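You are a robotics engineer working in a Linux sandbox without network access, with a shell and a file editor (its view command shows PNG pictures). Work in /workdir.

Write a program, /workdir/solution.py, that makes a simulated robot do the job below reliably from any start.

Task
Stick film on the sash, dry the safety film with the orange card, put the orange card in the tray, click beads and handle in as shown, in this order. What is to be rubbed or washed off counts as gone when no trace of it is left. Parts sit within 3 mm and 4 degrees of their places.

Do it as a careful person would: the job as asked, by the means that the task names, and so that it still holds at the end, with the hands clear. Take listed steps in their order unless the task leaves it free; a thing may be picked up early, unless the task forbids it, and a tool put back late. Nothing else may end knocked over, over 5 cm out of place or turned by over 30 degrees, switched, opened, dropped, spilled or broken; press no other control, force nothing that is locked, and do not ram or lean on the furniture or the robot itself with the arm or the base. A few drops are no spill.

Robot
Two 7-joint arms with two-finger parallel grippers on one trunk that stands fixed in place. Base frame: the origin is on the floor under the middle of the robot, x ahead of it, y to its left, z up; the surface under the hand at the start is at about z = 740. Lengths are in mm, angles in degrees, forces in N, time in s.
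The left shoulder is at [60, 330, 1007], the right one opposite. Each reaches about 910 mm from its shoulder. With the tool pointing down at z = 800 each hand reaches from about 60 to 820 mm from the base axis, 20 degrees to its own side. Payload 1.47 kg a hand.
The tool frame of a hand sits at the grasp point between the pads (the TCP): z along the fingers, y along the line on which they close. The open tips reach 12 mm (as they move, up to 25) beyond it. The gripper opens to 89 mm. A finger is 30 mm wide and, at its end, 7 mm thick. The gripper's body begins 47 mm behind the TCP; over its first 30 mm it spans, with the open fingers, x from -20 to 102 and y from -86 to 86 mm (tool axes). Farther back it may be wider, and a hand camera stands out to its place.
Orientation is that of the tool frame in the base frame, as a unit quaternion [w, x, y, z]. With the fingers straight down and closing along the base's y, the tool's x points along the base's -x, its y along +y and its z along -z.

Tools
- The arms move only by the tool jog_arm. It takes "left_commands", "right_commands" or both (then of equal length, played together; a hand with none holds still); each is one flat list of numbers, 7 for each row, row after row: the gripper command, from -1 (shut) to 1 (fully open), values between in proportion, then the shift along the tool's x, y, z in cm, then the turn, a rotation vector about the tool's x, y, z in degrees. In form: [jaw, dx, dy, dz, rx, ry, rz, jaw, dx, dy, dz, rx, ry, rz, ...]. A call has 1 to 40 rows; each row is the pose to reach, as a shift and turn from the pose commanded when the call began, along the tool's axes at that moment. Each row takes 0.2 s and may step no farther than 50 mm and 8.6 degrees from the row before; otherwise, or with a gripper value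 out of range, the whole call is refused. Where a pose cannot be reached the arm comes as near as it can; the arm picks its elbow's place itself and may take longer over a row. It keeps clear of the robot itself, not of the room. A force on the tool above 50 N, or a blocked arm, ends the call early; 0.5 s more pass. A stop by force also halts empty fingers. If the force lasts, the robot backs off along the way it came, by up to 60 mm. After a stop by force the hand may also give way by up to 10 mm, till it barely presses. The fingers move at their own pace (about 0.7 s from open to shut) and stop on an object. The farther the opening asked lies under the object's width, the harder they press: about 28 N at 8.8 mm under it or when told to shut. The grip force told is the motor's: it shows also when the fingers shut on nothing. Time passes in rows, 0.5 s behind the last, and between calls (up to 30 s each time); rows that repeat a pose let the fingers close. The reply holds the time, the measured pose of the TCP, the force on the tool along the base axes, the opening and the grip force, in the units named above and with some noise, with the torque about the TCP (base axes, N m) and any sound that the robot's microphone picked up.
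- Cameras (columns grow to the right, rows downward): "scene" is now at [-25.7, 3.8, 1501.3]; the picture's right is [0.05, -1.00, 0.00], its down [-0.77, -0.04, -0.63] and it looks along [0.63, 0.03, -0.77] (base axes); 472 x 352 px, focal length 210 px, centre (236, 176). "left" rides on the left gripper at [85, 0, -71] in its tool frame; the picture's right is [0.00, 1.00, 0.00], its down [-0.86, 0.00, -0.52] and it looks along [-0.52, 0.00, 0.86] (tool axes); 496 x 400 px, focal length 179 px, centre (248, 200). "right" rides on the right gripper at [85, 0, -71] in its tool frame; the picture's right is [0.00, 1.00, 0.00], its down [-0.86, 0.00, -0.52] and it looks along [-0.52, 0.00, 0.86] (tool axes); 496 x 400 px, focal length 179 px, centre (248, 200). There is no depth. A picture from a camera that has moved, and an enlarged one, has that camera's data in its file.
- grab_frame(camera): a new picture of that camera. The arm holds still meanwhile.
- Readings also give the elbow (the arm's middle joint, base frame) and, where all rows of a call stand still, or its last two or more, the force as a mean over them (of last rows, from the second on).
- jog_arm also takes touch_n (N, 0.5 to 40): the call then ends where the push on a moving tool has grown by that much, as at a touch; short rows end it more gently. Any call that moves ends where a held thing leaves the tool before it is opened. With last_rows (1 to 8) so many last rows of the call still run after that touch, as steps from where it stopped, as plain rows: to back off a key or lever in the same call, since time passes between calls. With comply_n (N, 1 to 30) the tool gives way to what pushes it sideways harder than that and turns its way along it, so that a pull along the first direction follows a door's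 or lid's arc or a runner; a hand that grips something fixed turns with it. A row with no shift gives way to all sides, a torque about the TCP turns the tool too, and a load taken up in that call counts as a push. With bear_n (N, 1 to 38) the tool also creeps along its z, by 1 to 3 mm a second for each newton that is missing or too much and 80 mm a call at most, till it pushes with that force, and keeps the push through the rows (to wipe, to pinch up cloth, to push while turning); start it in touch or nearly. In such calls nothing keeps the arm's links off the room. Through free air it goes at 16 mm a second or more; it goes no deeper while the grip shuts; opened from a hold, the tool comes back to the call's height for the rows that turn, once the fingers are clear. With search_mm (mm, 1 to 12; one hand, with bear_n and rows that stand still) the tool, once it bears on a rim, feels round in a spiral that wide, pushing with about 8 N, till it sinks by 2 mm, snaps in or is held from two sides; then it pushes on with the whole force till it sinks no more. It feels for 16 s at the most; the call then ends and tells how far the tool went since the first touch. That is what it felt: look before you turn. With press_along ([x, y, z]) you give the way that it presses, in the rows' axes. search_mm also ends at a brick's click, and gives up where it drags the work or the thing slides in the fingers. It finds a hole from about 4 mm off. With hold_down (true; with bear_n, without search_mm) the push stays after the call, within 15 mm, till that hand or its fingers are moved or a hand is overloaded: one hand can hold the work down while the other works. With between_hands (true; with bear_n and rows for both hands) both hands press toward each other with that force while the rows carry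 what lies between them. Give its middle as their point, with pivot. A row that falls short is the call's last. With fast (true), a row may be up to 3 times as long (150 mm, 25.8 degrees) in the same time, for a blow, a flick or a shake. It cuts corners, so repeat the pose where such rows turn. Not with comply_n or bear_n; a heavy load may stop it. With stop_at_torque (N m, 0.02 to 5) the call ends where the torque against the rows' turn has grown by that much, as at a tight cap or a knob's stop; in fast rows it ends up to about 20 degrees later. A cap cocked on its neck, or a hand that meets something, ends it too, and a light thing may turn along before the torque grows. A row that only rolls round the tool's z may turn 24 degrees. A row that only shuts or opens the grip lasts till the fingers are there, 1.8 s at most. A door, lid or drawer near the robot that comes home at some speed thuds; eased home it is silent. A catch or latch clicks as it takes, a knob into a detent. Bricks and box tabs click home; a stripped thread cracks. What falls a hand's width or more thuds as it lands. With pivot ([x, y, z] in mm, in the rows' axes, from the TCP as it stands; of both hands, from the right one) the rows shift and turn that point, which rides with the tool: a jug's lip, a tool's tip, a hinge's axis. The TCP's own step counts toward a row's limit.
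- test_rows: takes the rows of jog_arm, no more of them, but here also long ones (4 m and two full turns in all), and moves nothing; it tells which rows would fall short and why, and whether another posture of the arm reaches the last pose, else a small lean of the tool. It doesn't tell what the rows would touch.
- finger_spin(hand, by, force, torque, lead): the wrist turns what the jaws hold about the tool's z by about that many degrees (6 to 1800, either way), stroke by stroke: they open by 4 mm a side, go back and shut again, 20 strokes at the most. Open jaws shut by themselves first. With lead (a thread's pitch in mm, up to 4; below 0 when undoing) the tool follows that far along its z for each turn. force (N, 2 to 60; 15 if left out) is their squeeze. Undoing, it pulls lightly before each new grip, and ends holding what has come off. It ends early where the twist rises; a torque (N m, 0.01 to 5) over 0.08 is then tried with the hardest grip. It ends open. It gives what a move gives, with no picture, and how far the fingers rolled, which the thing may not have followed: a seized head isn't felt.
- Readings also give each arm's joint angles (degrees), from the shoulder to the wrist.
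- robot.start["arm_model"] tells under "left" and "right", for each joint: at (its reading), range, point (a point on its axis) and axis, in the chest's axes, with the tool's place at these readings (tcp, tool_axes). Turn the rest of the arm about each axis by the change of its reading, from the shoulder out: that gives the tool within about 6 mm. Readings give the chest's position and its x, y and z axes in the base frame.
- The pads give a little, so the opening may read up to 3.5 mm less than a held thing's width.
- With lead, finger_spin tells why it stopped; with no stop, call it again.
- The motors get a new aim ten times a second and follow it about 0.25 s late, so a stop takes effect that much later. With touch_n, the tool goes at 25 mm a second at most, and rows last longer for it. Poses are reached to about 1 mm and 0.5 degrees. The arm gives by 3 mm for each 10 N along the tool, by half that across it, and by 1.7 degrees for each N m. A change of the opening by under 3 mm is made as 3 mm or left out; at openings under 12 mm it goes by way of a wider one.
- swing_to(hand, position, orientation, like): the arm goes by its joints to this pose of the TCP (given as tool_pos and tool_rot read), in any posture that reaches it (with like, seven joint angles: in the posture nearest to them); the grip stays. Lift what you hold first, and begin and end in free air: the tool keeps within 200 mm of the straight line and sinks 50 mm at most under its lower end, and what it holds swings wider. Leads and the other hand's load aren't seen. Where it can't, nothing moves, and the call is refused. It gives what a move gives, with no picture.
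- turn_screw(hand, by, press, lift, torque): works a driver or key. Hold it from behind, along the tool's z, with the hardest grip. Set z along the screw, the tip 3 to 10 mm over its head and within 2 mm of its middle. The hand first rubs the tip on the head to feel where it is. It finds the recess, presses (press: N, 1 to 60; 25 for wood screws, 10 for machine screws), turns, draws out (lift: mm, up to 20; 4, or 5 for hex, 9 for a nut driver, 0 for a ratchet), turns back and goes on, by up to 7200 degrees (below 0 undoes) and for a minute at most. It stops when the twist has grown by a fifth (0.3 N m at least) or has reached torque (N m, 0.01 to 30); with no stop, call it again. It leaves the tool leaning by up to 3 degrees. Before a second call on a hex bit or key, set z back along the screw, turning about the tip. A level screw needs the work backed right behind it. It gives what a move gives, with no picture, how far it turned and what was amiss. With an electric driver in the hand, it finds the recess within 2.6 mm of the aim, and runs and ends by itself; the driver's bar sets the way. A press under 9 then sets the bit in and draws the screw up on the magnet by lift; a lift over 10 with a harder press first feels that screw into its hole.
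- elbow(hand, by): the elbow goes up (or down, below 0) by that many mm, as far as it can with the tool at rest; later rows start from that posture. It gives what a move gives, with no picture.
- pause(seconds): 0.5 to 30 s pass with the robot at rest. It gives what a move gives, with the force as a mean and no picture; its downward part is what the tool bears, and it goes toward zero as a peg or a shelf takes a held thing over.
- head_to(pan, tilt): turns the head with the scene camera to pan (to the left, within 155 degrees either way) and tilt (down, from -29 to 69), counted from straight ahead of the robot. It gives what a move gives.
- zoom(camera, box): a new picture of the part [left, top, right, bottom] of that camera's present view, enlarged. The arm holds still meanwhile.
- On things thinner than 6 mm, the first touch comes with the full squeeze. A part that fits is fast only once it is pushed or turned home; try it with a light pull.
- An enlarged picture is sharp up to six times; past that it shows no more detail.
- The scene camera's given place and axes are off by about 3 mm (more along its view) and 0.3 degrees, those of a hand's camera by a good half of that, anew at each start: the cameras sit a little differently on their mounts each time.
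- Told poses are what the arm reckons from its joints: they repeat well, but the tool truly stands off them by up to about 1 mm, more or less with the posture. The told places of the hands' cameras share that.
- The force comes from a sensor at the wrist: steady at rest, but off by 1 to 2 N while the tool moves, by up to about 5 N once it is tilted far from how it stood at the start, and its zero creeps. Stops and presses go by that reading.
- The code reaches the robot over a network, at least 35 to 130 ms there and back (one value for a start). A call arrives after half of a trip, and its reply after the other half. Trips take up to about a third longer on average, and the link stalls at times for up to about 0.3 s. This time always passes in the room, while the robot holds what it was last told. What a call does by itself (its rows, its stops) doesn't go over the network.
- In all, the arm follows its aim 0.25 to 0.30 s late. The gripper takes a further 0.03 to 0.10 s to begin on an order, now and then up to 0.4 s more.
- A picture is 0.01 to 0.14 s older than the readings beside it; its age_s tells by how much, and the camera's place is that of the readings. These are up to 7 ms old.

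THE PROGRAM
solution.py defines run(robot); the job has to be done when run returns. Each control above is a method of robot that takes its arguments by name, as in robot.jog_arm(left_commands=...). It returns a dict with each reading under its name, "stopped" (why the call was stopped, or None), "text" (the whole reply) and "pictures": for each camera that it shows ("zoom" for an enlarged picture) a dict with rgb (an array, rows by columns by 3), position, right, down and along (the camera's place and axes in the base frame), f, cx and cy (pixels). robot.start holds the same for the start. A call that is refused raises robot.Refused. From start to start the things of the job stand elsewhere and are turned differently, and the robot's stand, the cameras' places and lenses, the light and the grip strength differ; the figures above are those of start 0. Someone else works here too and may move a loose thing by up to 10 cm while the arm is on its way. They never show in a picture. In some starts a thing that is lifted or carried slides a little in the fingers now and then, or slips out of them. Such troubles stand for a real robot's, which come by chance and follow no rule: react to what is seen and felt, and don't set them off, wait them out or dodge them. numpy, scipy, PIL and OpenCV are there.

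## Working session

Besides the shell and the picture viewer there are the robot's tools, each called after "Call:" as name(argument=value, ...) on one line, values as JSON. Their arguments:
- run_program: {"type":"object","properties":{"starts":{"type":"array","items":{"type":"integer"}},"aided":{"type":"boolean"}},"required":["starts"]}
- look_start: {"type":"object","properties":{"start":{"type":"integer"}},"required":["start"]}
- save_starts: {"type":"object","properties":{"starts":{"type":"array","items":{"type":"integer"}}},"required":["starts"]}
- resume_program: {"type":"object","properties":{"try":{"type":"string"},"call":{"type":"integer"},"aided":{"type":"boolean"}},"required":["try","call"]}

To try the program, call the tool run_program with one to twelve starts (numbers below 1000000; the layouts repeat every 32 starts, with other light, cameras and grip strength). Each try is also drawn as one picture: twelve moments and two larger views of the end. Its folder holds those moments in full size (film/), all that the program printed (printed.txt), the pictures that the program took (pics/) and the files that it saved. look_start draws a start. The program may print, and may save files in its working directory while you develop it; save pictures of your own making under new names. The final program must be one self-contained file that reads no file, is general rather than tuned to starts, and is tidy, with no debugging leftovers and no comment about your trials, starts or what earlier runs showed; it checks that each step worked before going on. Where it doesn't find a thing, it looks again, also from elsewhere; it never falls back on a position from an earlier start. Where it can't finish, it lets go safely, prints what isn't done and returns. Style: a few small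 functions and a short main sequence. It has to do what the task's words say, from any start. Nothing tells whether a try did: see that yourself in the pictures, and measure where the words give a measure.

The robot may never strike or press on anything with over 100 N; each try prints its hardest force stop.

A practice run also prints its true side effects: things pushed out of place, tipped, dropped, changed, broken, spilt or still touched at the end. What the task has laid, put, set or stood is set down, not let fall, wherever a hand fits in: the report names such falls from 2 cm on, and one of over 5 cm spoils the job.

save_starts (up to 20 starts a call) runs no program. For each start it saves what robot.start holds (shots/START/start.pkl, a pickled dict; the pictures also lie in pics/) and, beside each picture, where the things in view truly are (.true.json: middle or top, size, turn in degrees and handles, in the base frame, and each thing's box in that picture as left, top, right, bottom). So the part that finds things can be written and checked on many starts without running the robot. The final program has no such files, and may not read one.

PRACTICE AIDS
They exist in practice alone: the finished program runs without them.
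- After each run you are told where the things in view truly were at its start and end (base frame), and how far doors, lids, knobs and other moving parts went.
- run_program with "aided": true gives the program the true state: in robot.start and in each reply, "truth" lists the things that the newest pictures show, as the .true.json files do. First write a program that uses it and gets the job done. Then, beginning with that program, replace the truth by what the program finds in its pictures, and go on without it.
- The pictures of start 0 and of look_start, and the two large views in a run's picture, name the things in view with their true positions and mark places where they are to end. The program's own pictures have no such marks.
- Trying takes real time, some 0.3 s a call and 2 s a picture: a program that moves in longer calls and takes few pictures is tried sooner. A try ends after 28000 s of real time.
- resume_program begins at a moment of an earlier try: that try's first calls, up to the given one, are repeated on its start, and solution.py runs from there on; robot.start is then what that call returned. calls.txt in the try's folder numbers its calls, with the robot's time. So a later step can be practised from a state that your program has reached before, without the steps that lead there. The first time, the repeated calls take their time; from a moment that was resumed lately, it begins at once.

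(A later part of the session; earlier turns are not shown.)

```bash
cd /workdir && ls && wc -l src/* && cat src/1_base.py
```

```text
__pycache__
build.sh
cl.sh
dev
ds.py
exp.sh
last.sh
lg.sh
mk.sh
mont.py
pics
runs
shots
solution.py
src
start0
t1.py
t2.py
tmp
viz.py
  229 src/1_base.py
  164 src/2_vis.py
  157 src/3_film.py
  208 src/4_beads.py
   43 src/5_main.py
  801 total
"""Glaze a small sash: stick the film on, dry it with the card, put the card in the tray,
then click in the four beads and the handle.

Lengths are in mm, angles in degrees. A pose on the bench is (x, y, yaw) in the base frame.
"""
import cv2
import numpy as np
from scipy.ndimage import gaussian_filter1d
from scipy.spatial.transform import Rotation

TABLE, GLASS, RIM, LINER_TOP, CARD_TOP, SPINDLE_TOP = 740, 766.5, 778.3, 790.3, 821, 795
LONG, SHORT, BEAD_WIDTH, BEAD_HEIGHT = 199, 116, 11, 20
SPINDLE = (-88, -40)        # on the sash
TIP = 24                    # from the TCP to the shut fingertips
CARD_EDGE = 69              # from the TCP to the wiping edge of the held card
WRIST = 247                 # from the TCP back to the wrist
REACH = 700                 # from shoulder to wrist, with some bend left in the elbow


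class Failed(Exception):
    """A step did not work out."""


def check(condition, trouble):
    if not condition:
        raise Failed(trouble)


# ---------------------------------------------------------------- geometry

def vec(*values):
    return np.array(values, float)


def turn(axis, angle):
    return cv2.Rodrigues(np.radians(angle) * np.asarray(axis, float))[0]


def rx(angle):
    return turn((1, 0, 0), angle)


def ry(angle):
    return turn((0, 1, 0), angle)


def rz(angle):
    return turn((0, 0, 1), angle)


UP = vec(0, 0, 1)
CAMERA, CAMERA_AXES = vec(85, 0, -71), ry(-31) @ rz(90)


def down(yaw):
    """Tool pointing straight down, with its camera on the side that yaw points to."""
    return rz(yaw) @ rx(180)


def on(pose, x, y, z):
    """Base-frame point at (x, y) of a thing's own frame and at height z."""
    return vec(*pose[:2], 0) + rz(pose[2]) @ vec(x, y, z)


def project(camera, points):
    ray = np.asarray(points) - camera['position']
    scale = camera['f'] / (ray @ camera['along'])
    return np.stack([camera['cx'] + scale * (ray @ camera['right']),
                     camera['cy'] + scale * (ray @ camera['down'])], -1)


# ---------------------------------------------------------------- arms

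class Chain:
    """Kinematics of one arm, used to choose postures away from the joint limits."""

    def __init__(self, start, hand):
        model = start['arm_model'][hand]
        self.at, self.limits = np.array(model['at']), np.array(model['range'])
        self.points = np.array(model['point']) + start['chest position']
        self.axes = np.array(model['axis']) / np.linalg.norm(model['axis'], axis=1)[:, None]
        self.tcp = np.array(model['tcp']) + start['chest position']
        self.tool = Rotation.from_matrix(np.transpose(model['tool_axes'])).as_matrix()

    def forward(self, q):
        R, shift, points, axes = np.eye(3), np.zeros(3), [], []
        for point, axis, angle in zip(self.points, self.axes, q - self.at):
            points.append(R @ point + shift)
            axes.append(R @ axis)
            R = R @ turn(axis, angle)
            shift = points[-1] - R @ point
        return R @ self.tcp + shift, R @ self.tool, np.array(points), np.array(axes)

    def solve(self, p, R, q):
        rest = q * [1, 1, 1, 1, 0, 1, 0]
        for k in range(60):
            p_now, R_now, points, axes = self.forward(q)
            miss = np.r_[(p - p_now) / 300, cv2.Rodrigues(R @ R_now.T)[0].ravel()]
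            J = np.vstack([np.cross(axes, p_now - points).T / 300, axes.T])
            inverse = J.T @ np.linalg.inv(J @ J.T + 1e-3 * np.eye(6))
            step = np.degrees(inverse @ miss) + (k < 40) * .3 * (np.eye(7) - inverse @ J) @ (rest - q)
            q = np.clip(q + step / max(1, np.abs(step).max() / 23), self.limits[:, 0] + 3, self.limits[:, 1] - 3)
        return q, 300 * np.linalg.norm(miss)

    def posture(self, p, R, near):
        """Cost and joint angles of the most comfortable posture for a tool pose."""
        options = []
        for seed in [vec(20, 0, 0, 105, q5, 75, q7) for q5 in (0, 80, -80) for q7 in (-120, 0, 120)]:
            q, miss = self.solve(p, R, seed)
            margin = np.abs(q[:, None] - self.limits).min()
            options.append((100 * miss + .3 * np.abs(q[[1, 2, 4]]).sum() + 5 * max(0, 30 - margin)
                            + .1 * np.abs(q - near).sum(), q))
        return min(options, key=lambda option: option[0])


class Arm:
    """One arm, moved in base-frame poses. Both arms share `readings`, the newest reply."""

    def __init__(self, robot, hand, readings):
        self.robot, self.hand, self.readings = robot, hand, readings
        self.chain = Chain(robot.start, hand)
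        self.shoulder = self.chain.points[0]
        self.opening, self.camera_shift, self.sash = 89, np.zeros(3), None

    def reading(self, name):
        return np.array(self.readings[f'{self.hand}_{name}'], float)

    p = property(lambda self: self.reading('tool_pos'))
    R = property(lambda self: Rotation.from_quat(np.roll(self.reading('tool_rot'), -1)).as_matrix())
    gap = property(lambda self: float(self.reading('finger_gap')))

    def call(self, tool, **arguments):
        try:
            reply = getattr(self.robot, tool)(**arguments)
        except self.robot.Refused as refusal:
            raise Failed(f'{tool} was refused: {refusal}') from None
        self.readings.update(reply)
        return reply

    def jog(self, p, R, rows, opening=None, **options):
        shift = self.R.T @ (p - self.p) / 10
        spin = Rotation.from_matrix(self.R.T @ R).as_rotvec(degrees=True)
        rows = min(40, int(max(rows, np.linalg.norm(spin) // 7.5 + 1)))
        before, self.opening = self.opening, self.opening if opening is None else min(opening, 89)
        commands = [[2 * (before + (self.opening - before) * t) / 89 - 1, *shift * t, *spin * t]
                    for t in np.arange(1, rows + 1) / rows]
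        return self.call('jog_arm', **{f'{self.hand}_commands': np.ravel(commands).tolist()}, **options)

    def go(self, p, R=None, step=35):
        """Move in a straight line through free air."""
        R = self.R if R is None else R
        for _ in range(3):
            stopped = self.jog(p, R, np.linalg.norm(p - self.p) // step + 1)['stopped']
            check(not stopped, stopped)
            if np.linalg.norm(p - self.p) < 3:
                return
        check(np.linalg.norm(p - self.p) < 15, f'the {self.hand} arm falls short')

    def feel(self, p, R=None, force=3):
        """Move slowly toward p. Tells whether something was touched on the way."""
        rows = np.linalg.norm(p - self.p) // 4 + 1
        return bool(self.jog(p, self.R if R is None else R, rows, touch_n=force)['stopped'])

    def press(self, force, slide=(0, 0, 0), rows=8, **options):
        """Bear straight down, sliding if asked. Tells whether a click was heard."""
        along = (self.R.T @ -UP).tolist()
        reply = self.jog(self.p + slide, self.R, rows, bear_n=force, press_along=along, **options)
        return any(sound in str(reply.get('heard')) for sound in ('snap', 'click'))

    def grip(self, opening):
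        self.jog(self.p, self.R, 1, opening)

    def holds(self, width, tolerance=2.5):
        return self.opening == 0 and abs(self.gap - width) < tolerance

    def posture(self, p, R):
        return self.chain.posture(p, R, self.reading('joint angles'))

    def swing(self, p, R):
        """Go by the joints to a pose high above the bench."""
        stopped = self.call('swing_to', hand=self.hand, position=p.tolist(), like=self.posture(p, R)[1].tolist(),
                            orientation=np.roll(Rotation.from_matrix(R).as_quat(), 1).tolist())['stopped']
        check(not stopped, stopped)

    def inward(self, p):
        """Level direction and distance from p to the shoulder."""
        way = (self.shoulder - p) * (1, 1, 0)
        return way / np.linalg.norm(way), np.linalg.norm(way)

    def lean(self, tip, R):
        """R, leaned toward the shoulder as far as it takes to reach a point with the fingertips."""
        way, distance = self.inward(tip)
        angle = np.degrees(np.arcsin(np.clip((distance - REACH + 5) / (WRIST + TIP), 0, .7)))
        return turn(np.cross(UP, way), angle) @ R

    def rise(self, height=910):
        """Draw the hand up out of the work, and a little toward the shoulder if it is far out."""
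        if self.p[2] < height - 5:
            self.go(self.p + 30 * UP)
            way, distance = self.inward(self.p)
            self.go(self.p + max(0, height - self.p[2]) * UP + np.clip(distance - 640, 0, 80) * way)

    def park(self):
        self.rise()
        self.swing(vec(300, np.sign(self.shoulder[1]) * 450, 1050), down(0))

    def picture(self, point, half):
        """Enlarged hand-camera picture of the level rectangle with the given half sides round a point."""
        right, below, along = (self.R @ CAMERA_AXES).T
        camera = dict(self.robot.start['pictures'][self.hand], position=self.p + self.R @ CAMERA,
                      right=right, down=below, along=along)
        corners = project(camera, [point + vec(a * half[0], b * half[1], 0) for a in (-1, 1) for b in (-1, 1)])
        size = camera['rgb'].shape[1::-1]
        box = np.r_[np.clip(corners.min(0), 0, np.subtract(size, 80)), np.clip(corners.max(0), 80, size)]
        picture = self.call('zoom', camera=self.hand, box=box.astype(int).tolist())['pictures']['zoom']
        return dict(picture, position=picture['position'] + self.R @ self.camera_shift)

    def look_down(self, point, height, half, yaw=0):
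        """Picture of a point from straight above it."""
        R = rz(yaw) @ ry(-12) @ down(0)
        p = point + height * UP - R @ CAMERA
        stretch = p - WRIST * R[:, 2] - self.shoulder
        p = p - stretch * max(0, 1 - REACH / np.linalg.norm(stretch))
        self.rise()
        self.swing(p, R)
        self.go(p, R)
        return self.picture(point, half)
```

```bash
cd /workdir && cat src/2_vis.py
```

```text
# ---------------------------------------------------------------- finding things by their outlines

WHITE, DARK = (0, .3, .7), (0, -.3, -.7)
BLUE, ORANGE, YELLOW, WOOD = (-1, 0, 1), (3, -2, 0), (0, 1.5, -1), (1, 0, -1)


class Shape:
    """An outline at height z: sides of (x, y, outward normal) samples. In `colour`, a mix of the
    log colour channels, it is brighter inside than outside, or a bright line if `line` is set."""

    def __init__(self, sides, z, colour=WHITE, line=False):
        self.sides, self.z, self.colour, self.line = sides, z, colour, line


def edge(a, b):
    a, b = vec(*a), vec(*b)
    length = np.linalg.norm(b - a)
    t = np.linspace(.12, .88, max(4, int(length / 4)))[:, None]
    return np.c_[a + t * (b - a), np.tile(vec(b[1] - a[1], a[0] - b[0]) / length, (len(t), 1))]


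def arc(radius, first, last):
    t = np.radians(np.linspace(first, last, 8))
    return np.c_[radius * np.cos(t), radius * np.sin(t), np.cos(t), np.sin(t)]


def rectangle(dx, dy):
    corners = vec((1, -1), (1, 1), (-1, 1), (-1, -1)) * (dx / 2, dy / 2)
    return [edge(corners[k - 1], corners[k]) for k in range(4)]


FRAME = Shape(rectangle(210, 270), RIM)
LINER = Shape(rectangle(116, 208), LINER_TOP, YELLOW)
FILM = Shape(rectangle(136, 196.5), LINER_TOP, line=True)
LAID_FILM = Shape([edge((-30, -98), (68, -98)), edge((68, -98), (68, 60))], GLASS + .5, line=True)
RECESS = Shape([edge((-30, -100), (70, -100)), edge((70, -100), (70, 60))], RIM, DARK)
HOLDER = Shape(rectangle(59, 135), TABLE + 9, WOOD)
CARD = Shape(rectangle(9, 100), CARD_TOP - 2, ORANGE)
TRAY = Shape(rectangle(140, 124), TABLE + 21, BLUE)
HANDLE = Shape([arc(10.5, -140, -20), arc(10.5, 20, 140), edge((-12, 4.4), (-80, 6.9)),
                edge((-80, -6.9), (-12, -4.4))], TABLE + 14.4)
BEADS = {length: [Shape(rectangle(length, 17.5), TABLE + 10), Shape(rectangle(length, BEAD_WIDTH), TABLE + 19)]
         for length in (LONG, SHORT)}       # lying on its side, standing upright


def sample(picture, colour, points):
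    """Log brightness in a colour at base-frame points; NaN where they are out of the picture."""
    image = np.log(picture['rgb'].astype(np.float32) + 12) @ np.float32(colour)
    pixels = (project(picture, points) - .5).astype(np.float32)
    return cv2.remap(image, pixels[..., 0], pixels[..., 1], cv2.INTER_LINEAR, borderValue=np.nan)


def grid(centre, half, z, step):
    x, y = np.meshgrid(*[np.arange(c - h, c + h, step) for c, h in zip(centre, half)], indexing='ij')
    return np.stack([x, y, np.full(x.shape, z)], -1)


def match(picture, shape, centre, half, yaws, step, allowed):
    """Best score (0 to 1) and pose of one shape in an area. Every side has to show for a high score."""
    pad = int(max(np.hypot(*side[:, :2].T).max() for side in shape.sides) / step) + 2
    points = grid(centre, np.add(half, pad * step), shape.z, step / 2)
    slope = np.nan_to_num(np.gradient(cv2.GaussianBlur(sample(picture, shape.colour, points), (7, 7), 1.5)[::2, ::2], step))
    gx, gy = slope / (np.hypot(*slope) + .015)
    points = points[::2, ::2][pad:-pad, pad:-pad]
    (n, m), mask, best = points.shape[:2], allowed(points), (-1, None)
    for yaw in yaws:
        R, sides = rz(yaw)[:2, :2].T, []
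        for side in shape.sides:
            side = side[::len(side) // 9 + 1]
            places = zip(np.rint(side[:, :2] @ R / step).astype(int) + pad, np.float32(side[:, 2:] @ R))
            sides.append(-sum(a * gx[i:i + n, j:j + m] + b * gy[i:i + n, j:j + m]
                              for (i, j), (a, b) in places) / len(side))
        score = (np.mean(sides, 0) + np.min(sides, 0)) / 2 * mask
        peak = np.unravel_index(np.argmax(score), score.shape)
        if score[peak] > best[0]:
            best = score[peak], vec(*points[peak][:2], yaw)
    return best


def search(picture, shapes, centre, half, yaws, step=2, allowed=lambda points: 1):
    """Pose and shape of the best match in an area, or (None, None) if nothing there fits."""
    (score, pose), shape = max(((match(picture, shape, centre, half, yaws, step, allowed), shape)
                                for shape in shapes), key=lambda found: found[0][0])
    return (pose, shape) if score > .62 else (None, None)


def refine(picture, shape, pose, reaches=(3, 1.5), scaled=False):
    """Pull an outline onto the nearest edges. Gives its pose, its apparent size (if scaled)
    and the share of it that fits."""
    model, scale = np.vstack(shape.sides), 1
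    share = np.concatenate([np.full(len(side), len(side) ** -.25) for side in shape.sides])
    for reach in reaches:
        R = rz(pose[2])[:, :2].T
        spokes, normals = scale * model[:, :2] @ R, model[:, 2:] @ R
        t = np.arange(-reach - 2, reach + 2.05, .1)
        profiles = sample(picture, shape.colour, (on(pose, 0, 0, shape.z) + spokes)[:, None] + normals[:, None] * t[:, None])
        if shape.line:
            smooth = gaussian_filter1d(profiles, 3)
            edges = np.nan_to_num(smooth - np.maximum(np.roll(smooth, 12, 1), np.roll(smooth, -12, 1)))[:, 20:-20]
        else:
            edges = -np.nan_to_num(gaussian_filter1d(profiles, 6, order=1))[:, 20:-20]
        offsets, clear = t[20:-20][edges.argmax(1)], edges.max(1) > (.03 if shape.line else .003)
        A = np.c_[normals[:, :2], np.radians(np.cross(spokes, normals)[:, 2]), scaled * (spokes * normals).sum(1)]
        misses = np.zeros(len(A))
        for _ in range(6):
            weights = share * clear / np.hypot(1, 4 * misses / reach)
            change = np.linalg.lstsq(A * weights[:, None], offsets * weights, rcond=1e-6)[0]
            misses = offsets - A @ change
        pose, scale = pose + change[:3], scale * (1 + change[3])
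    return pose, scale, np.mean(clear & (np.abs(misses) < 1))


def find_sash(arm):
    """Rough pose of the sash, from the head camera."""
    for pan, tilt in ((0, 50), (-20, 45), (20, 55)):
        arm.call('head_to', pan=pan, tilt=tilt)
        picture = arm.call('grab_frame', camera='scene')['pictures']['scene']
        pose, _ = search(picture, [FRAME], (600, -50), (200, 300), range(-21, 22, 3), step=3)
        if pose is not None:
            return pose
    raise Failed('the sash is not to be seen')


def measure_sash(arm, rough):
    """Look at the sash from two sides. That gives its pose and how the camera sits off its mount."""
    equations, values, yaws = [], [], []
    for yaw, height in ((0, 240), (-90 * np.sign(arm.shoulder[1]), 290)):
        picture = arm.look_down(on(rough, 0, 0, RIM), height, (125, 155), yaw)
        pose, _ = search(picture, [FRAME], rough, (30, 30), rough[2] + np.arange(-4, 5), step=3)
        check(pose is not None, 'the sash is not where the head camera saw it')
        pose, scale, _ = refine(picture, FRAME, pose, (6, 3, 1.5), scaled=True)
        equations.append(np.c_[np.eye(3, 2), -arm.R])
        values += [*pose[:2], height * (1 - 1 / scale)]
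        yaws.append(pose[2])
    solution = np.linalg.lstsq(np.vstack(equations), values, rcond=None)[0]
    arm.sash, arm.camera_shift = vec(*solution[:2], np.mean(yaws)), arm.camera_shift + solution[2:]


def survey(arm, name, shapes, yaws, ignore=()):
    """Rough pose of a thing on this arm's side of the sash, looked for from one place after another."""
    def allowed(points):
        x, y, _ = np.moveaxis((points - on(arm.sash, 0, 0, 0)) @ rz(arm.sash[2]), -1, 0)
        free = ((np.abs(x) > 125) | (np.abs(y) > 155)) & (np.abs(y) < 600) & (x > -240)
        for pose in ignore:
            free &= np.linalg.norm(points[..., :2] - pose[:2], axis=-1) > 25
        return free

    for x, y in ((-40, 300), (110, 270), (-130, 130), (-100, 440), (100, 440), (100, 80)):
        spot = on(arm.sash, x, y * np.sign(arm.shoulder[1]), TABLE + 10)
        picture = arm.look_down(spot, 410, (230, 280))
        pose, shape = search(picture, shapes, spot, (230, 280), yaws, allowed=allowed)
        if pose is not None:
            return pose, shape
    raise Failed(f'the {name} is not to be seen')


def inspect(arm, name, shape, rough, half):
    """Exact pose of a thing, from close above its rough pose."""
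    picture = arm.look_down(on(rough, 0, 0, shape.z), 230, half)
    pose, _ = search(picture, [shape], rough, (30, 30), rough[2] + np.arange(-6, 7))
    check(pose is not None, f'the {name} is no longer where it was seen')
    return refine(picture, shape, pose)[0], picture
```

```bash
cd /workdir && cat src/3_film.py src/5_main.py
```

```text
# ---------------------------------------------------------------- film

def film_grip(pose, z, pitch=40, offset=(0, 0, 0)):
    """Tool pose that holds the turned-up near left corner of a film lying at a pose and height."""
    tip = on(pose, -39.6, 69, z + 14.1) + rz(pose[2]) @ offset
    R = rz(pose[2]) @ ry(pitch - 90) @ down(90)
    return tip - TIP * R[:, 2], R


def find_film(arm):
    rough, _ = survey(arm, 'film', [LINER], range(-30, 31, 2))
    liner, picture = inspect(arm, 'film', LINER, rough, (105, 130))
    return refine(picture, FILM, vec(*on(liner, -16, 0, 0)[:2], liner[2]), (1.5, 1))[0]


def peel_film(arm):
    """Pinch the overhanging corner of the film and ease it off its liner."""
    film = find_film(arm)
    p, R = film_grip(film, LINER_TOP, offset=(-2, 0, -20))
    arm.grip(36)
    arm.swing(p - 50 * R[:, 2] + 80 * UP, R)
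    arm.go(p - 35 * R[:, 2], R)
    arm.go(p, R, step=10)
    arm.go(*film_grip(film, LINER_TOP), step=5)
    arm.go(*film_grip(film, LINER_TOP))
    arm.grip(0)
    check(arm.holds(1, .85), 'the film is not between the fingers')
    check(not arm.jog(arm.p + 30 * UP, arm.R, 40, comply_n=1.5)['stopped'], 'the film does not come off its liner')
    arm.go(*film_grip(film, LINER_TOP, offset=(0, -50, 110)), step=6)
    arm.go(*film_grip(film, LINER_TOP, 15, (5, -82, 186)), step=15)
    check(arm.holds(1, .85), 'the film slipped out of the fingers')


def lay_film(arm):
    """Roll the hanging film out on the glass from right to left."""
    place = vec(*on(arm.sash, -1.5, 0, 0)[:2], arm.sash[2])
    arm.go(*film_grip(place, GLASS, 15, (10, -110, 200)), step=15)
    for angle, pitch in ((65, 15), (50, 15), (35, 20), (20, 28), (8, 36)):
        sin, cos = np.sin(np.radians(angle)), np.cos(np.radians(angle))
        arm.go(*film_grip(place, GLASS, pitch, (10 * sin, -170 * (1 - cos) - 12 * sin, 170 * sin)), step=8)
    arm.go(*film_grip(place, GLASS + 16), step=3)
    arm.feel(*film_grip(place, GLASS + 7), force=2)


def align_film(left, right):
    """Slide the wet film about with the left hand until the right camera sees it square in the recess."""
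    spot, centre = on(right.sash, 20, -20, GLASS), on(left.sash, 0, 0, 0)
    right.look_down(spot, 250, (70, 100))
    for limit in (.8, 1, 1.2, 1.4, 1.6, 1.8, 2, 2):
        picture = right.picture(spot, (70, 100))
        recess = refine(picture, RECESS, right.sash, (5, 3, 1.5))[0]
        film, _, fit = refine(picture, LAID_FILM, recess, (12, 6, 3, 1.5))
        x, y, yaw = film - recess
        log('      ALIGN', np.round([x, y, yaw, fit], 2))
        check(fit > .3, 'the film is not to be seen on the glass')
        if max(abs(x) + 1.7 * abs(yaw), abs(y) + 1.2 * abs(yaw)) < limit:
            return
        left.go(centre - (x, y, 0) + rz(-yaw) @ (left.p - centre), rz(-yaw) @ left.R)
    raise Failed('the film will not lie square in the recess')


def press_corner(arm, a, b):
    """Press a corner of the film onto the glass with the shut fingertips, and leave them on it."""
    spot = on(arm.sash, 45 * a, 73 * b, GLASS)
    R = arm.lean(spot, down(arm.sash[2]))
    p = spot + (15 * abs(R[2, 0]) + 7 * abs(R[2, 1])) * UP - TIP * R[:, 2]
    arm.go(arm.p + max(0, p[2] + 35 - arm.p[2]) * UP)
    arm.go(p + 35 * UP, R)
    check(arm.feel(p - 5 * UP, R), 'the fingers did not meet the glass')
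    log('      CORNER', a, b, round(arm.p[2] - p[2], 1))
    arm.press(7, rows=3)
    if arm.p[2] > p[2] + 2.5:
        arm.press(22, rz(arm.sash[2]) @ vec(-3 * a, -3 * b, 0), rows=20)
    check(arm.p[2] < p[2] + 4, 'a corner of the film rests on the frame')


def fix_film(left, right):
    """The right hand sticks the far corners down and holds the film while the left lets go of it."""
    right.grip(0)
    press_corner(right, 1, -1)
    press_corner(right, 1, 1)
    left.grip(12)
    left.go(left.p - 50 * left.R[:, 2], step=5)
    left.park()
    press_corner(right, -1, 1)
    press_corner(right, -1, -1)
    picture = right.look_down(on(right.sash, 20, -20, GLASS), 250, (90, 120))
    recess = refine(picture, RECESS, right.sash, (5, 3, 1.5))[0]
    film, _, fit = refine(picture, LAID_FILM, recess, (12, 6, 3, 1.5))
    log('      FINAL', np.round([*(film - recess), fit], 2))
    right.park()


def stick_film(left, right):
    peel_film(left)
    lay_film(left)
    align_film(left, right)
    fix_film(left, right)


# ---------------------------------------------------------------- card

def take_card(arm):
    rough, _ = survey(arm, 'card holder', [HOLDER], range(-30, 31, 2))
    card, _ = inspect(arm, 'card', CARD, rough, (50, 85))
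    p, R = on(card, 0, 0, CARD_TOP - 3), rz(card[2]) @ ry(5) @ down(90)
    arm.grip(30)
    arm.swing(p - 110 * R[:, 2], R)
    arm.go(p - 35 * R[:, 2], R)
    check(not arm.feel(p, R), 'the fingers met something on their way to the card')
    arm.grip(0)
    check(arm.holds(7), 'the card is not between the fingers')
    arm.go(p - 110 * R[:, 2], R, step=15)


def wipe(arm):
    """Draw the card's edge over the whole film in overlapping strokes."""
    start = on(arm.sash, 15, -90, GLASS)
    lean = next((angle for angle in range(25, 45) if arm.inward(
        start + (WRIST + CARD_EDGE) * rx(-angle) @ UP)[1] < REACH), 45)
    R = rz(arm.sash[2]) @ rx(-lean) @ down(0)
    arm.swing(start + 100 * UP - CARD_EDGE * R[:, 2] + (0, 60, 0), R)
    for x in (15, -15):
        p = on(arm.sash, x, -90, GLASS) - CARD_EDGE * R[:, 2]
        arm.go(p + 25 * UP, R)
        check(arm.feel(p - 15 * UP, R) and arm.holds(7), 'the card did not meet the film')
        arm.press(6, rz(arm.sash[2]) @ vec(0, 170, 0), rows=22)
        arm.go(arm.p + 30 * UP)
    arm.rise(960)


def dry_film(arm):
    take_card(arm)
    wipe(arm)
    arm.look_down(on(arm.sash, 0, 0, GLASS), 260, (85, 115))


def stow_card(arm):
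    """Stand the card's edge in the tray and let its top down on the lower finger."""
    def slanted(pitch):
        return rz(tray[2]) @ rx(pitch - 90) @ down(0)

    tray, _ = survey(arm, 'tray', [TRAY], range(-90, 90, 3))
    tray, _ = inspect(arm, 'tray', TRAY, tray, (110, 110))
    R = slanted(42)
    p = on(tray, 0, -45, TABLE + 4) - CARD_EDGE * R[:, 2]
    arm.swing(p + 120 * UP, R)
    arm.go(p + 45 * UP, R)
    arm.picture(on(tray, 0, 0, TRAY.z), (90, 90))
    check(arm.feel(p - 12 * UP, R, force=2), 'the card did not meet the tray')
    arm.grip(26)
    for pitch, y, height in ((50, 5, 17), (60, 18, 10), (65, 28, 7), (65, 36, 7)):
        R = slanted(pitch)
        arm.go(on(tray, 0, y, TABLE + 4 + height) + R @ vec(0, 13, -22), R, step=4)
    arm.look_down(on(tray, 0, 0, TRAY.z), 230, (110, 110))


# ---------------------------------------------------------------- the job

def free_hands(left, right):
    """After a failed step: lay down what the right hand still holds, and take both hands out of the way."""
    if right.opening == 0 and right.gap > 3:
        set_down(right, on(right.sash, -30, -330, 0), down(-90))
    for arm in (right, left):
        arm.grip(max(arm.opening, arm.gap + 8))
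        arm.park()


def attempt(step, left, right, *arguments):
    for _ in range(3):
        try:
            return step(*arguments)
        except Failed as trouble:
            print('FAILED', left.readings['time_s'], trouble)
            if left.opening == 0 and left.gap > 3:
                raise
            free_hands(left, right)
    raise Failed('gave up')


def run(robot):
    readings = dict(robot.start)
    left, right = Arm(robot, 'left', readings), Arm(robot, 'right', readings)
    right.park()
    left.park()
    rough = find_sash(left)
    measure_sash(right, rough)
    right.park()
    measure_sash(left, rough)
    if 'film' in STAGES:
        stick_film(left, right)
    if 'card' in STAGES:
        attempt(dry_film, left, right, left)
        stow_card(left)
    left.park()
    if 'beads' in STAGES:
        for slot in bead_slots(right.sash):
            attempt(fit_bead, left, right, left, right, *slot)
        attempt(fit_handle, left, right, right)
        right.park()
```

```bash
cd /workdir && cat src/4_beads.py; cat build.sh exp.sh lg.sh cl.sh; cat dev/hook.py dev/expbase.py
```

```text
# ---------------------------------------------------------------- picking parts off the table

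def grasp_pose(arm, part, depth):
    """Tool pose over a part's origin, with the lowest corner of the fingertips `depth` above the table."""
    options = []
    for yaw in (part[2], part[2] + 180):
        R = arm.lean(on(part, 0, 0, TABLE), down(yaw))
        tip = on(part, 0, 0, TABLE + depth + 15 * abs(R[2, 0]) + 17 * abs(R[2, 1]))
        p = tip + R[:, 2] * (tip[2] - TABLE - depth - 4) / R[2, 2] * (1, 1, 0) - TIP * R[:, 2]
        x, y, _ = (p + R @ CAMERA - on(arm.sash, 0, 0, 0)) @ rz(arm.sash[2])
        cramped = (x > 190 and y > -320) or y < -600
        options.append((arm.posture(p, R)[0] + 300 * cramped, p, R))
    return min(options, key=lambda option: option[0])[1:]


def hover(arm, name, shapes, part, depth):
    """Bring the open hand over a part, looking again until the part is seen right below it."""
    arm.grip(60)
    p, R = grasp_pose(arm, part, depth(shapes[0]))
    arm.swing(p - 130 * R[:, 2], R)
    for _ in range(4):
        arm.go(p - 65 * R[:, 2], R)
        half = np.abs(np.vstack(shapes[0].sides)[:, :2] @ rz(part[2])[:2, :2].T).max(0) + 25
        picture = arm.picture(on(part, 0, 0, shapes[0].z), half)
        seen, shape = search(picture, shapes, part, (20, 20), part[2] + np.arange(-8, 9), step=1.5)
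        check(seen is not None, f'the {name} is no longer where it was seen')
        seen = refine(picture, shape, seen)[0]
        moved, part = np.abs(seen - part).max(), seen
        p, turned = grasp_pose(arm, part, depth(shape))
        R = turned if turned[:, 0] @ R[:, 0] > 0 else turned @ rz(180)
        if moved < 6:
            break
    return part, shape, p, R


def drag_clear(arm, top, unloaded):
    """One finger has landed on something: slide the part away from it under the shut fingertips."""
    arm.press(10, rows=4)
    force, torque = arm.reading('contact_force'), 1000 * (arm.reading('torque') - unloaded)
    across = arm.R[:, 1] * (1, 1, 0)
    side = np.sign((torque - np.cross(TIP * arm.R[:, 2], force)) @ np.cross(across, UP))
    arm.go(arm.p - 30 * arm.R[:, 2])
    arm.grip(0)
    p = top - TIP * arm.R[:, 2]
    arm.go(p + 15 * UP)
    if arm.feel(p - 3 * UP):
        arm.press(3, -22 * side * across)


def pick(arm, name, shapes, yaws, depth, widths):
    """Find a part and lift it. Gives the pose it lay in, its shape and the tool pose that gripped it."""
    part, shape = survey(arm, name, shapes, yaws)
    part, shape, p, R = hover(arm, name, sorted(shapes, key=lambda other: other is not shape), part, depth)
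    width = widths[shapes.index(shape)]
    arm.grip(width + 9)
    arm.go(p - 25 * R[:, 2], R)
    unloaded = arm.reading('torque')
    if arm.feel(p, R) and arm.p[2] > p[2] + 2.5:
        drag_clear(arm, on(part, -25 * (shape is HANDLE), 0, shape.z), unloaded)
        raise Failed(f'there was no room for a finger beside the {name}')
    arm.grip(0)
    check(arm.holds(width), f'the {name} is not between the fingers')
    p, R = arm.p, arm.R
    arm.rise()
    return part, shape, p, R


def set_down(arm, p, R):
    """Lower what the hand holds onto the table under p, and let go."""
    arm.rise()
    arm.swing(vec(*p[:2], 900), R)
    arm.go(vec(*p[:2], TABLE + 70), R)
    arm.feel(vec(*p[:2], TABLE + 20), R)
    arm.grip(arm.gap + 12)
    arm.rise()


# ---------------------------------------------------------------- beads

def bead_slots(sash):
    """Length, pose and the side toward the glass of each bead, in the order of fitting."""
    return [(length, vec(*on(sash, x, y, 0)[:2], sash[2] + yaw), inner) for length, x, y, yaw, inner in (
        (LONG, 64.5, 0, -90, -1), (LONG, -64.5, 0, -90, 1), (SHORT, 0, 94.5, 0, -1), (SHORT, 0, -94.5, 0, 1))]


def bead_hold(arm, slot):
    """How to hold a bead by its top so that a slot is in reach: the tool's pose from the bead's
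    middle, and which end of the bead is toward the shoulder."""
    centre, along = on(slot, 0, 0, GLASS), rz(slot[2])[:, 0]
    near = np.sign(arm.inward(centre)[0] @ along)
    lean = next((angle for angle in range(20) if arm.inward(
        centre + near * along * (WRIST + 40) * np.sin(np.radians(angle)))[1] < REACH + 5), 20)
    R = ry(near * lean) @ down(0)
    depth = min(6, 7.5 - 15 * abs(R[2, 0]))
    return (BEAD_HEIGHT / 2 - depth) * UP - TIP * R[:, 2], R, near


def top_brightness(arm, middle, axes):
    """Log brightness of the top of the bead in the left hand: the gasket is much darker than the rest."""
    picture = arm.picture(middle + 35 * axes[:, 0], (40, 40))
    return np.nanmedian(sample(picture, WHITE, middle + grid((35, 0), (12, 3), BEAD_HEIGHT / 2, 1) @ axes.T))


def turn_bead(left, right, length, lying, picked, hold):
    """The left hand takes the bead by its end and rolls it gasket down; the right takes it by its top."""
    middle, axes = vec(470, -130, 930), rz(-90)
    right.swing(middle + axes @ picked[0], axes @ picked[1])
    right.go(middle + axes @ picked[0], axes @ picked[1])
    p, R = middle - (length / 2 - 25 + TIP) * axes[:, 0], axes @ ry(90)
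    left.grip(50)
    left.swing(p - 90 * R[:, 2] + 30 * UP, R)
    left.go(p - 40 * R[:, 2], R)
    check(not left.feel(p, R), 'the left hand met the end of the bead')
    left.grip(0)
    check(left.holds(right.gap, 3), 'the left hand missed the bead')
    right.grip(50)
    right.go(right.p + 35 * UP)
    top = middle + axes @ hold[0], axes @ hold[1]
    right.go(top[0] + 35 * UP, top[1])
    if lying:
        brightness = {}
        for roll in (90, -90):
            left.go(p, R)
            left.go(p, R @ rz(roll))
            brightness[roll] = top_brightness(right, middle, axes)
        check(abs(brightness[90] - brightness[-90]) > .3, 'the gasket of the bead cannot be made out')
        if brightness[90] > brightness[-90]:
            left.go(p, R)
            left.go(p, R @ rz(90))
    right.grip(36)
    right.go(*top, step=15)
    right.go(*top)
    right.grip(0)
    check(right.holds(BEAD_WIDTH), 'the right hand missed the bead')
    left.grip(44)
    left.go(p - 70 * R[:, 2])
    left.park()


def seat_bead(arm, length, slot, inner, hold):
    """Dip one end of the bead into the recess, feel for the end wall, level it, slide it to its
    side wall and push. Tells whether it clicked."""
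    offset, R, near = hold
    axes, wall = rz(slot[2]), RIM if length == LONG else GLASS + BEAD_HEIGHT
    tilt = turn(axes[:, 1], near * np.degrees(np.arctan(18 / (length - 18))))
    low_corner = on(slot, near * (length / 2 - 18), 6 * inner, wall - 9.5)
    p = low_corner + tilt @ axes @ (offset - vec(near * length / 2, 0, -BEAD_HEIGHT / 2))
    arm.swing(p + 90 * UP + 30 * arm.inward(p)[0], tilt @ axes @ R)
    arm.go(p + 20 * UP, tilt @ axes @ R)
    if arm.feel(p, tilt @ axes @ R):
        check(arm.p[2] < p[2] + 6, 'the bead landed on the frame')
        arm.go(arm.p + 1.5 * UP)
    check(arm.feel(arm.p + 36 * near * axes[:, 0]) and arm.holds(BEAD_WIDTH), 'the bead did not meet the end wall')
    pivot = on(slot, near * length / 2, 0, wall)
    arm.go(pivot + tilt.T @ (arm.p - pivot) - .3 * near * axes[:, 0], axes @ R, step=3)
    sideways = (on(slot, 0, -.5 * inner, 0) - arm.p) @ axes[:, 1]
    arm.feel(arm.p + sideways * axes[:, 1], axes @ R)
    arm.feel(arm.p - 14 * UP, axes @ R)
    return arm.press(26) or arm.press(30)


def press_home(arm, top, R):
    """Let go of a part and push on its top with the shut fingertips. Tells whether it clicked."""
    arm.grip(arm.gap + 8)
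    arm.go(arm.p + 20 * UP)
    arm.grip(0)
    arm.go(top + 8 * UP - TIP * R[:, 2], R)
    arm.feel(top - 4 * UP - TIP * R[:, 2], R)
    return arm.press(28) or arm.press(36)


def fit_bead(left, right, length, slot, inner):
    lying = BEADS[length][0]
    part, shape, p, R = pick(right, 'bead', BEADS[length], range(0, 180, 2),
                             lambda shape: 2 if shape is lying else 10, (BEAD_HEIGHT, BEAD_WIDTH))
    axes = rz(part[2] if rz(part[2])[:, 0] @ R[:, 0] > 0 else part[2] + 180)
    offset = axes.T @ (p - on(part, 0, 0, TABLE + (BEAD_WIDTH if shape is lying else BEAD_HEIGHT) / 2))
    hold = bead_hold(right, slot)
    turn_bead(left, right, length, shape is lying, (offset, axes.T @ R), hold)
    clicked = seat_bead(right, length, slot, inner, hold)
    clicked = clicked or press_home(right, on(slot, 0, 0, GLASS + BEAD_HEIGHT), right.R)
    right.grip(20)
    right.rise()
    check(clicked, 'the bead did not click in')


# ---------------------------------------------------------------- handle

def fit_handle(arm):
    """Grip the handle by its hub and push it onto the spindle, with the lever to the left."""
    for _ in range(2):
        handle, _, p, R = pick(arm, 'handle', [HANDLE], range(0, 360, 4), lambda shape: 4, (21,))
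        if R[2, 2] < -np.cos(np.radians(5)):
            break
        set_down(arm, on(arm.sash, -30, -330, 0), R)
    spin = rz(arm.sash[2] - 90 - handle[2])
    p = on(arm.sash, *SPINDLE, SPINDLE_TOP) + spin @ (p - on(handle, 0, 0, TABLE))
    arm.swing(p + 90 * UP, spin @ R)
    arm.go(p + 8 * UP, spin @ R)
    arm.go(p + 8 * UP, spin @ R)
    check(arm.feel(p - 16 * UP, spin @ R) and arm.holds(21), 'the handle did not meet the spindle')
    clicked = arm.press(20, search_mm=5) if arm.p[2] > p[2] - 4 else arm.press(20)
    clicked = clicked or press_home(arm, on(arm.sash, *SPINDLE, SPINDLE_TOP + 9), arm.R)
    arm.grip(27)
    arm.rise()
    check(clicked, 'the handle did not click on')


#!/bin/bash
# build.sh            -> final program;   build.sh "film card beads" -> development build with log
cd /workdir
cat src/*.py > solution.py
if [ -n "$1" ]; then echo "STAGES='$1'" >> solution.py; cat dev/expbase.py >> solution.py; echo >> solution.py; cat dev/hook.py >> solution.py; fi
python3 -m pyflakes solution.py 2>/dev/null || python3 -m py_compile solution.py
#!/bin/bash
cd /workdir; cat src/[1-4]*.py dev/expbase.py - dev/hook.py > solution.py; python3 -m py_compile solution.py
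#!/bin/bash
# lg.sh run first last : log of calls first..last, short
awk -v a=$2 -v b=$3 '/^[0-9]/{n=$1} n>=a&&n<=b' runs/$1/log.txt | sed -E 's/ +/ /g; s/\[ /[/g; s/ \]/]/g; s/(^[0-9]+ t[0-9]+ .) ([a-z_]+\/)*([a-z_]+\/[a-z_]+ )/\1 \3/; s/\.0([,) ])/\1/g' | if [ -z "$4" ]; then sed -E 's/ q \[[^]]*\]//'; else cat; fi | cut -c1-200
#!/bin/bash
# cl.sh run first last [width]: one line per call, truths appended
./lg.sh $1 $2 $3 $5 | sed -E 's/safety film//; s/^([0-9]+) t[0-9]+ /\1 /; s/\.([] ])/\1/g' | awk '/^[0-9]/{printf "\n%s", $0; next} {printf " |%s", $0}' | sed -E 's/ +/ /g' | cut -c1-${4:-170}; echo

import sys, time
LOG = open('log.txt', 'w')
def log(*a): print(*a, file=LOG, flush=True)
_call = Arm.call
LAST = set()
def call(self, tool, **kw):
    who = [f.name for f in __import__('traceback').extract_stack()[-6:-1] if f.name not in ('run', 'call', 'jog', 'attempt', '<module>', '_run_code', '_run_module_as_main', 'go_', 'top_brightness_')]
    call.n += 1
    r = _call(self, tool, **kw)
    o = {k[0]: v for k, v in kw.items() if k in ('touch_n', 'bear_n', 'search_mm')}
    stop = (r['stopped'] or '')
    stop = 'TOUCH' if 'as much as was asked' in stop else stop[:200]
    log(call.n, 't%.0f' % self.readings['time_s'], self.hand[0], '/'.join(who), o or '', self.p.round(1), 'F', self.reading('contact_force').round().astype(int), 'gap', self.gap, 'q', self.reading('joint angles').round().astype(int), r.get('heard') or '', stop)
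    for t in r.get('truth', []):
        if t['name'] in ('safety film', 'orange card', 'long bead', 'short bead', 'sash handle', 'tray'):
            key = (t['name'], tuple(t.get('centre', t.get('top'))), t['yaw'], t.get('tilt'), tuple(t.get('foot_top_z', ())))
            if key not in LAST:
                LAST.add(key); log('      T', *key, 'rel', (self.R.T @ (vec(*key[1]) - self.p)).round())
    return r
call.n = 0
Arm.call = call
_match = match
def match(picture, shape, *a):
    r = _match(picture, shape, *a); log('      match %.2f' % r[0], r[1].round(1), shape.z); return r
_refine = refine
def refine(*a, **k):
    r = _refine(*a, **k); log('      refine', r[0].round(2), round(r[1], 4), round(r[2], 2)); return r
np.set_printoptions(suppress=True, linewidth=200)
_run = run
def run(robot):
    try: _run(robot)
    except Failed as e: print('GAVE UP', e)
_tb = top_brightness
def top_brightness(*a):
    r = _tb(*a); log('      brightness %.2f' % r); return r

_go = Arm.go
def go_(self, p, R=None, step=35):
    R = self.R if R is None else R
    _go(self, p, R, step)
    e, a = np.linalg.norm(self.p - p), np.degrees(np.linalg.norm(cv2.Rodrigues(R.T @ self.R)[0]))
    if e > 4 or a > 2.5: log('      SHORT %.1f mm %.1f deg' % (e, a))
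Arm.go = go_

def arms(robot):
    if 'left' not in robot.start.get('pictures', {}):
        robot.start['pictures'] = {h: robot.grab_frame(camera=h)['pictures'][h] for h in ('left', 'right')}
    readings = dict(robot.start)
    return Arm(robot, 'left', readings), Arm(robot, 'right', readings)
def truth(arm, name):
    return [t for t in arm.readings.get('truth', []) if t['name'] == name]
def begin(robot):
    left, right = arms(robot)
    right.park(); left.park()
    measure_sash(left, find_sash(left))
    return left, right

def which(robot):
    D={0: [311.3, 237.7, 1152.5, 444.7, -127.9, 1042.4], 1: [390.1, 249.0, 1094.8, 377.4, -105.0, 1097.9], 2: [427.1, 460.2, 1135.4, 462.5, -19.1, 1065.1], 3: [345.0, 185.3, 1128.8, 373.2, -119.3, 1149.2], 4: [389.7, 334.1, 1053.7, 378.8, -100.7, 1093.2], 5: [404.3, 225.5, 1092.9, 378.7, -100.0, 1090.9], 6: [389.6, 250.7, 1103.4, 390.2, -28.5, 1097.2], 7: [349.1, 179.3, 1137.1, 440.5, -139.7, 1061.0], 8: [339.9, 195.3, 1112.6, 380.8, -92.3, 1082.4], 9: [417.5, 277.8, 1076.5, 386.6, -60.5, 1081.5], 10: [429.4, 172.2, 1059.7, 365.2, -142.2, 1078.6], 11: [319.9, 225.7, 1152.6, 383.6, -80.0, 1111.9], 12: [399.2, 355.3, 1075.4, 388.3, -48.7, 1096.5], 13: [365.0, 142.2, 1118.4, 354.1, -601.8, 1110.8], 14: [402.7, 229.0, 1044.5, 379.0, -97.9, 1090.0], 15: [372.6, 120.8, 1115.4, 408.0, -217.2, 1079.4]}
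    return min(D,key=lambda s:np.abs(vec(*D[s])-(robot.start['left_tool_pos']+robot.start['right_tool_pos'])).sum())
```

```bash
cd /workdir && ls runs | tail -20; for s in 2 4 5 6 7 8 9 10; do echo "== $s"; grep -E "ALIGN|CORNER|FINAL" runs/043_start$s/log.txt | tr -s ' ' | tr '\n' ';'; echo; done
```

```text
040_start12
040_start13
040_start14
040_start15
040_start3
040_start4
040_start7
041_start15
042_start1
042_start3
042_start6
042_start9
043_start10
043_start2
043_start4
043_start5
043_start6
043_start7
043_start8
043_start9
== 2
 ALIGN [-0.88 1.2 0.08 0.83]; ALIGN [1.9 0.26 0. 0.75]; ALIGN [-2.92 0.07 -0.08 0.73]; ALIGN [ 0.58 0.06 -0.18 0.78]; CORNER 1 -1 1.4; CORNER 1 1 1.6; CORNER -1 1 1.7; CORNER -1 -1 1.4; FINAL [-1.81 -2.83 -5.72 0.3 ];
== 4
 ALIGN [-1.84 2.89 -0.1 0.84]; ALIGN [-1.7 2.84 -0.28 0.86]; ALIGN [ 1.13 -6.87 0.31 0.51]; ALIGN [-1.1 2.58 -0.35 0.9 ]; ALIGN [0.83 2.3 0.11 0.78]; ALIGN [-0.39 -6.88 0.07 0.7 ]; ALIGN [-1.36 2.6 -0.34 0.87]; ALIGN [-0.23 2.67 -0.12 0.87];
== 5
 ALIGN [-1.2 1.64 -0.68 0.76]; ALIGN [-1.25 1.69 -0.4 0.83]; ALIGN [-1.31 1.74 -0.42 0.83]; ALIGN [-0.78 1.52 0.12 0.81]; ALIGN [-0.6 1.26 0.09 0.83]; CORNER 1 -1 0.1; CORNER 1 1 2.3; CORNER -1 1 0.3; CORNER -1 -1 0.2; FINAL [ 0.9 -0.32 0.6 0.71];
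== 6
 ALIGN [-2.18 0.62 -0.12 0.7 ]; ALIGN [-1.97 0.65 -0.34 0.68]; ALIGN [-1.93 0.6 -0.37 0.73]; ALIGN [-1.93 0.66 -0.32 0.76]; ALIGN [ 0.91 -6.89 0.59 0.48]; ALIGN [-0.17 2.3 -0.43 0.87]; ALIGN [ 0.22 2.59 -0.16 0.84]; ALIGN [0.73 1.5 0.41 0.75];
== 7
 ALIGN [-1.57 1.64 0.42 0.81]; ALIGN [ 0.07 0.35 -0.21 0.54]; CORNER 1 -1 -0.2; CORNER 1 1 0.0; CORNER -1 1 0.0; CORNER -1 -1 0.0; FINAL [-0.3 0.24 0.09 0.76];
== 8
 ALIGN [-0.89 1.48 0.77 0.84]; ALIGN [0.99 2.04 0.27 0.79]; ALIGN [0.32 1.44 0.72 0.83]; ALIGN [ 0.93 0.36 -0.07 0.65]; CORNER 1 -1 0.5; CORNER 1 1 1.8; CORNER -1 1 0.5; CORNER -1 -1 0.6; FINAL [ 1.03 -0.47 0.4 0.63];
== 9
 ALIGN [-0.09 1.38 0.9 0.79]; ALIGN [-0.06 1.39 0.76 0.68]; ALIGN [-0.09 1.35 0.77 0.7 ]; ALIGN [-0.05 1.38 0.64 0.7 ]; ALIGN [-0.07 1.36 0.63 0.7 ]; ALIGN [0.03 1.33 0.29 0.7 ]; CORNER 1 -1 0.8; CORNER 1 1 2.6; CORNER -1 1 0.6; CORNER -1 -1 0.8; FINAL [ 0.49 1.39 -0.37 0.81];
== 10
 ALIGN [-3.16 8.56 -0.2 0.78]; ALIGN [-0.75 -6.7 -0.16 0.68]; ALIGN [-0.13 2.5 -0.04 0.84]; ALIGN [0.5 2.37 0.01 0.75]; ALIGN [0.46 2.38 0.1 0.7 ]; ALIGN [0.49 2.31 0.19 0.62]; ALIGN [0.63 2.03 0.38 0.78]; ALIGN [0.63 2.12 0.35 0.89];
```

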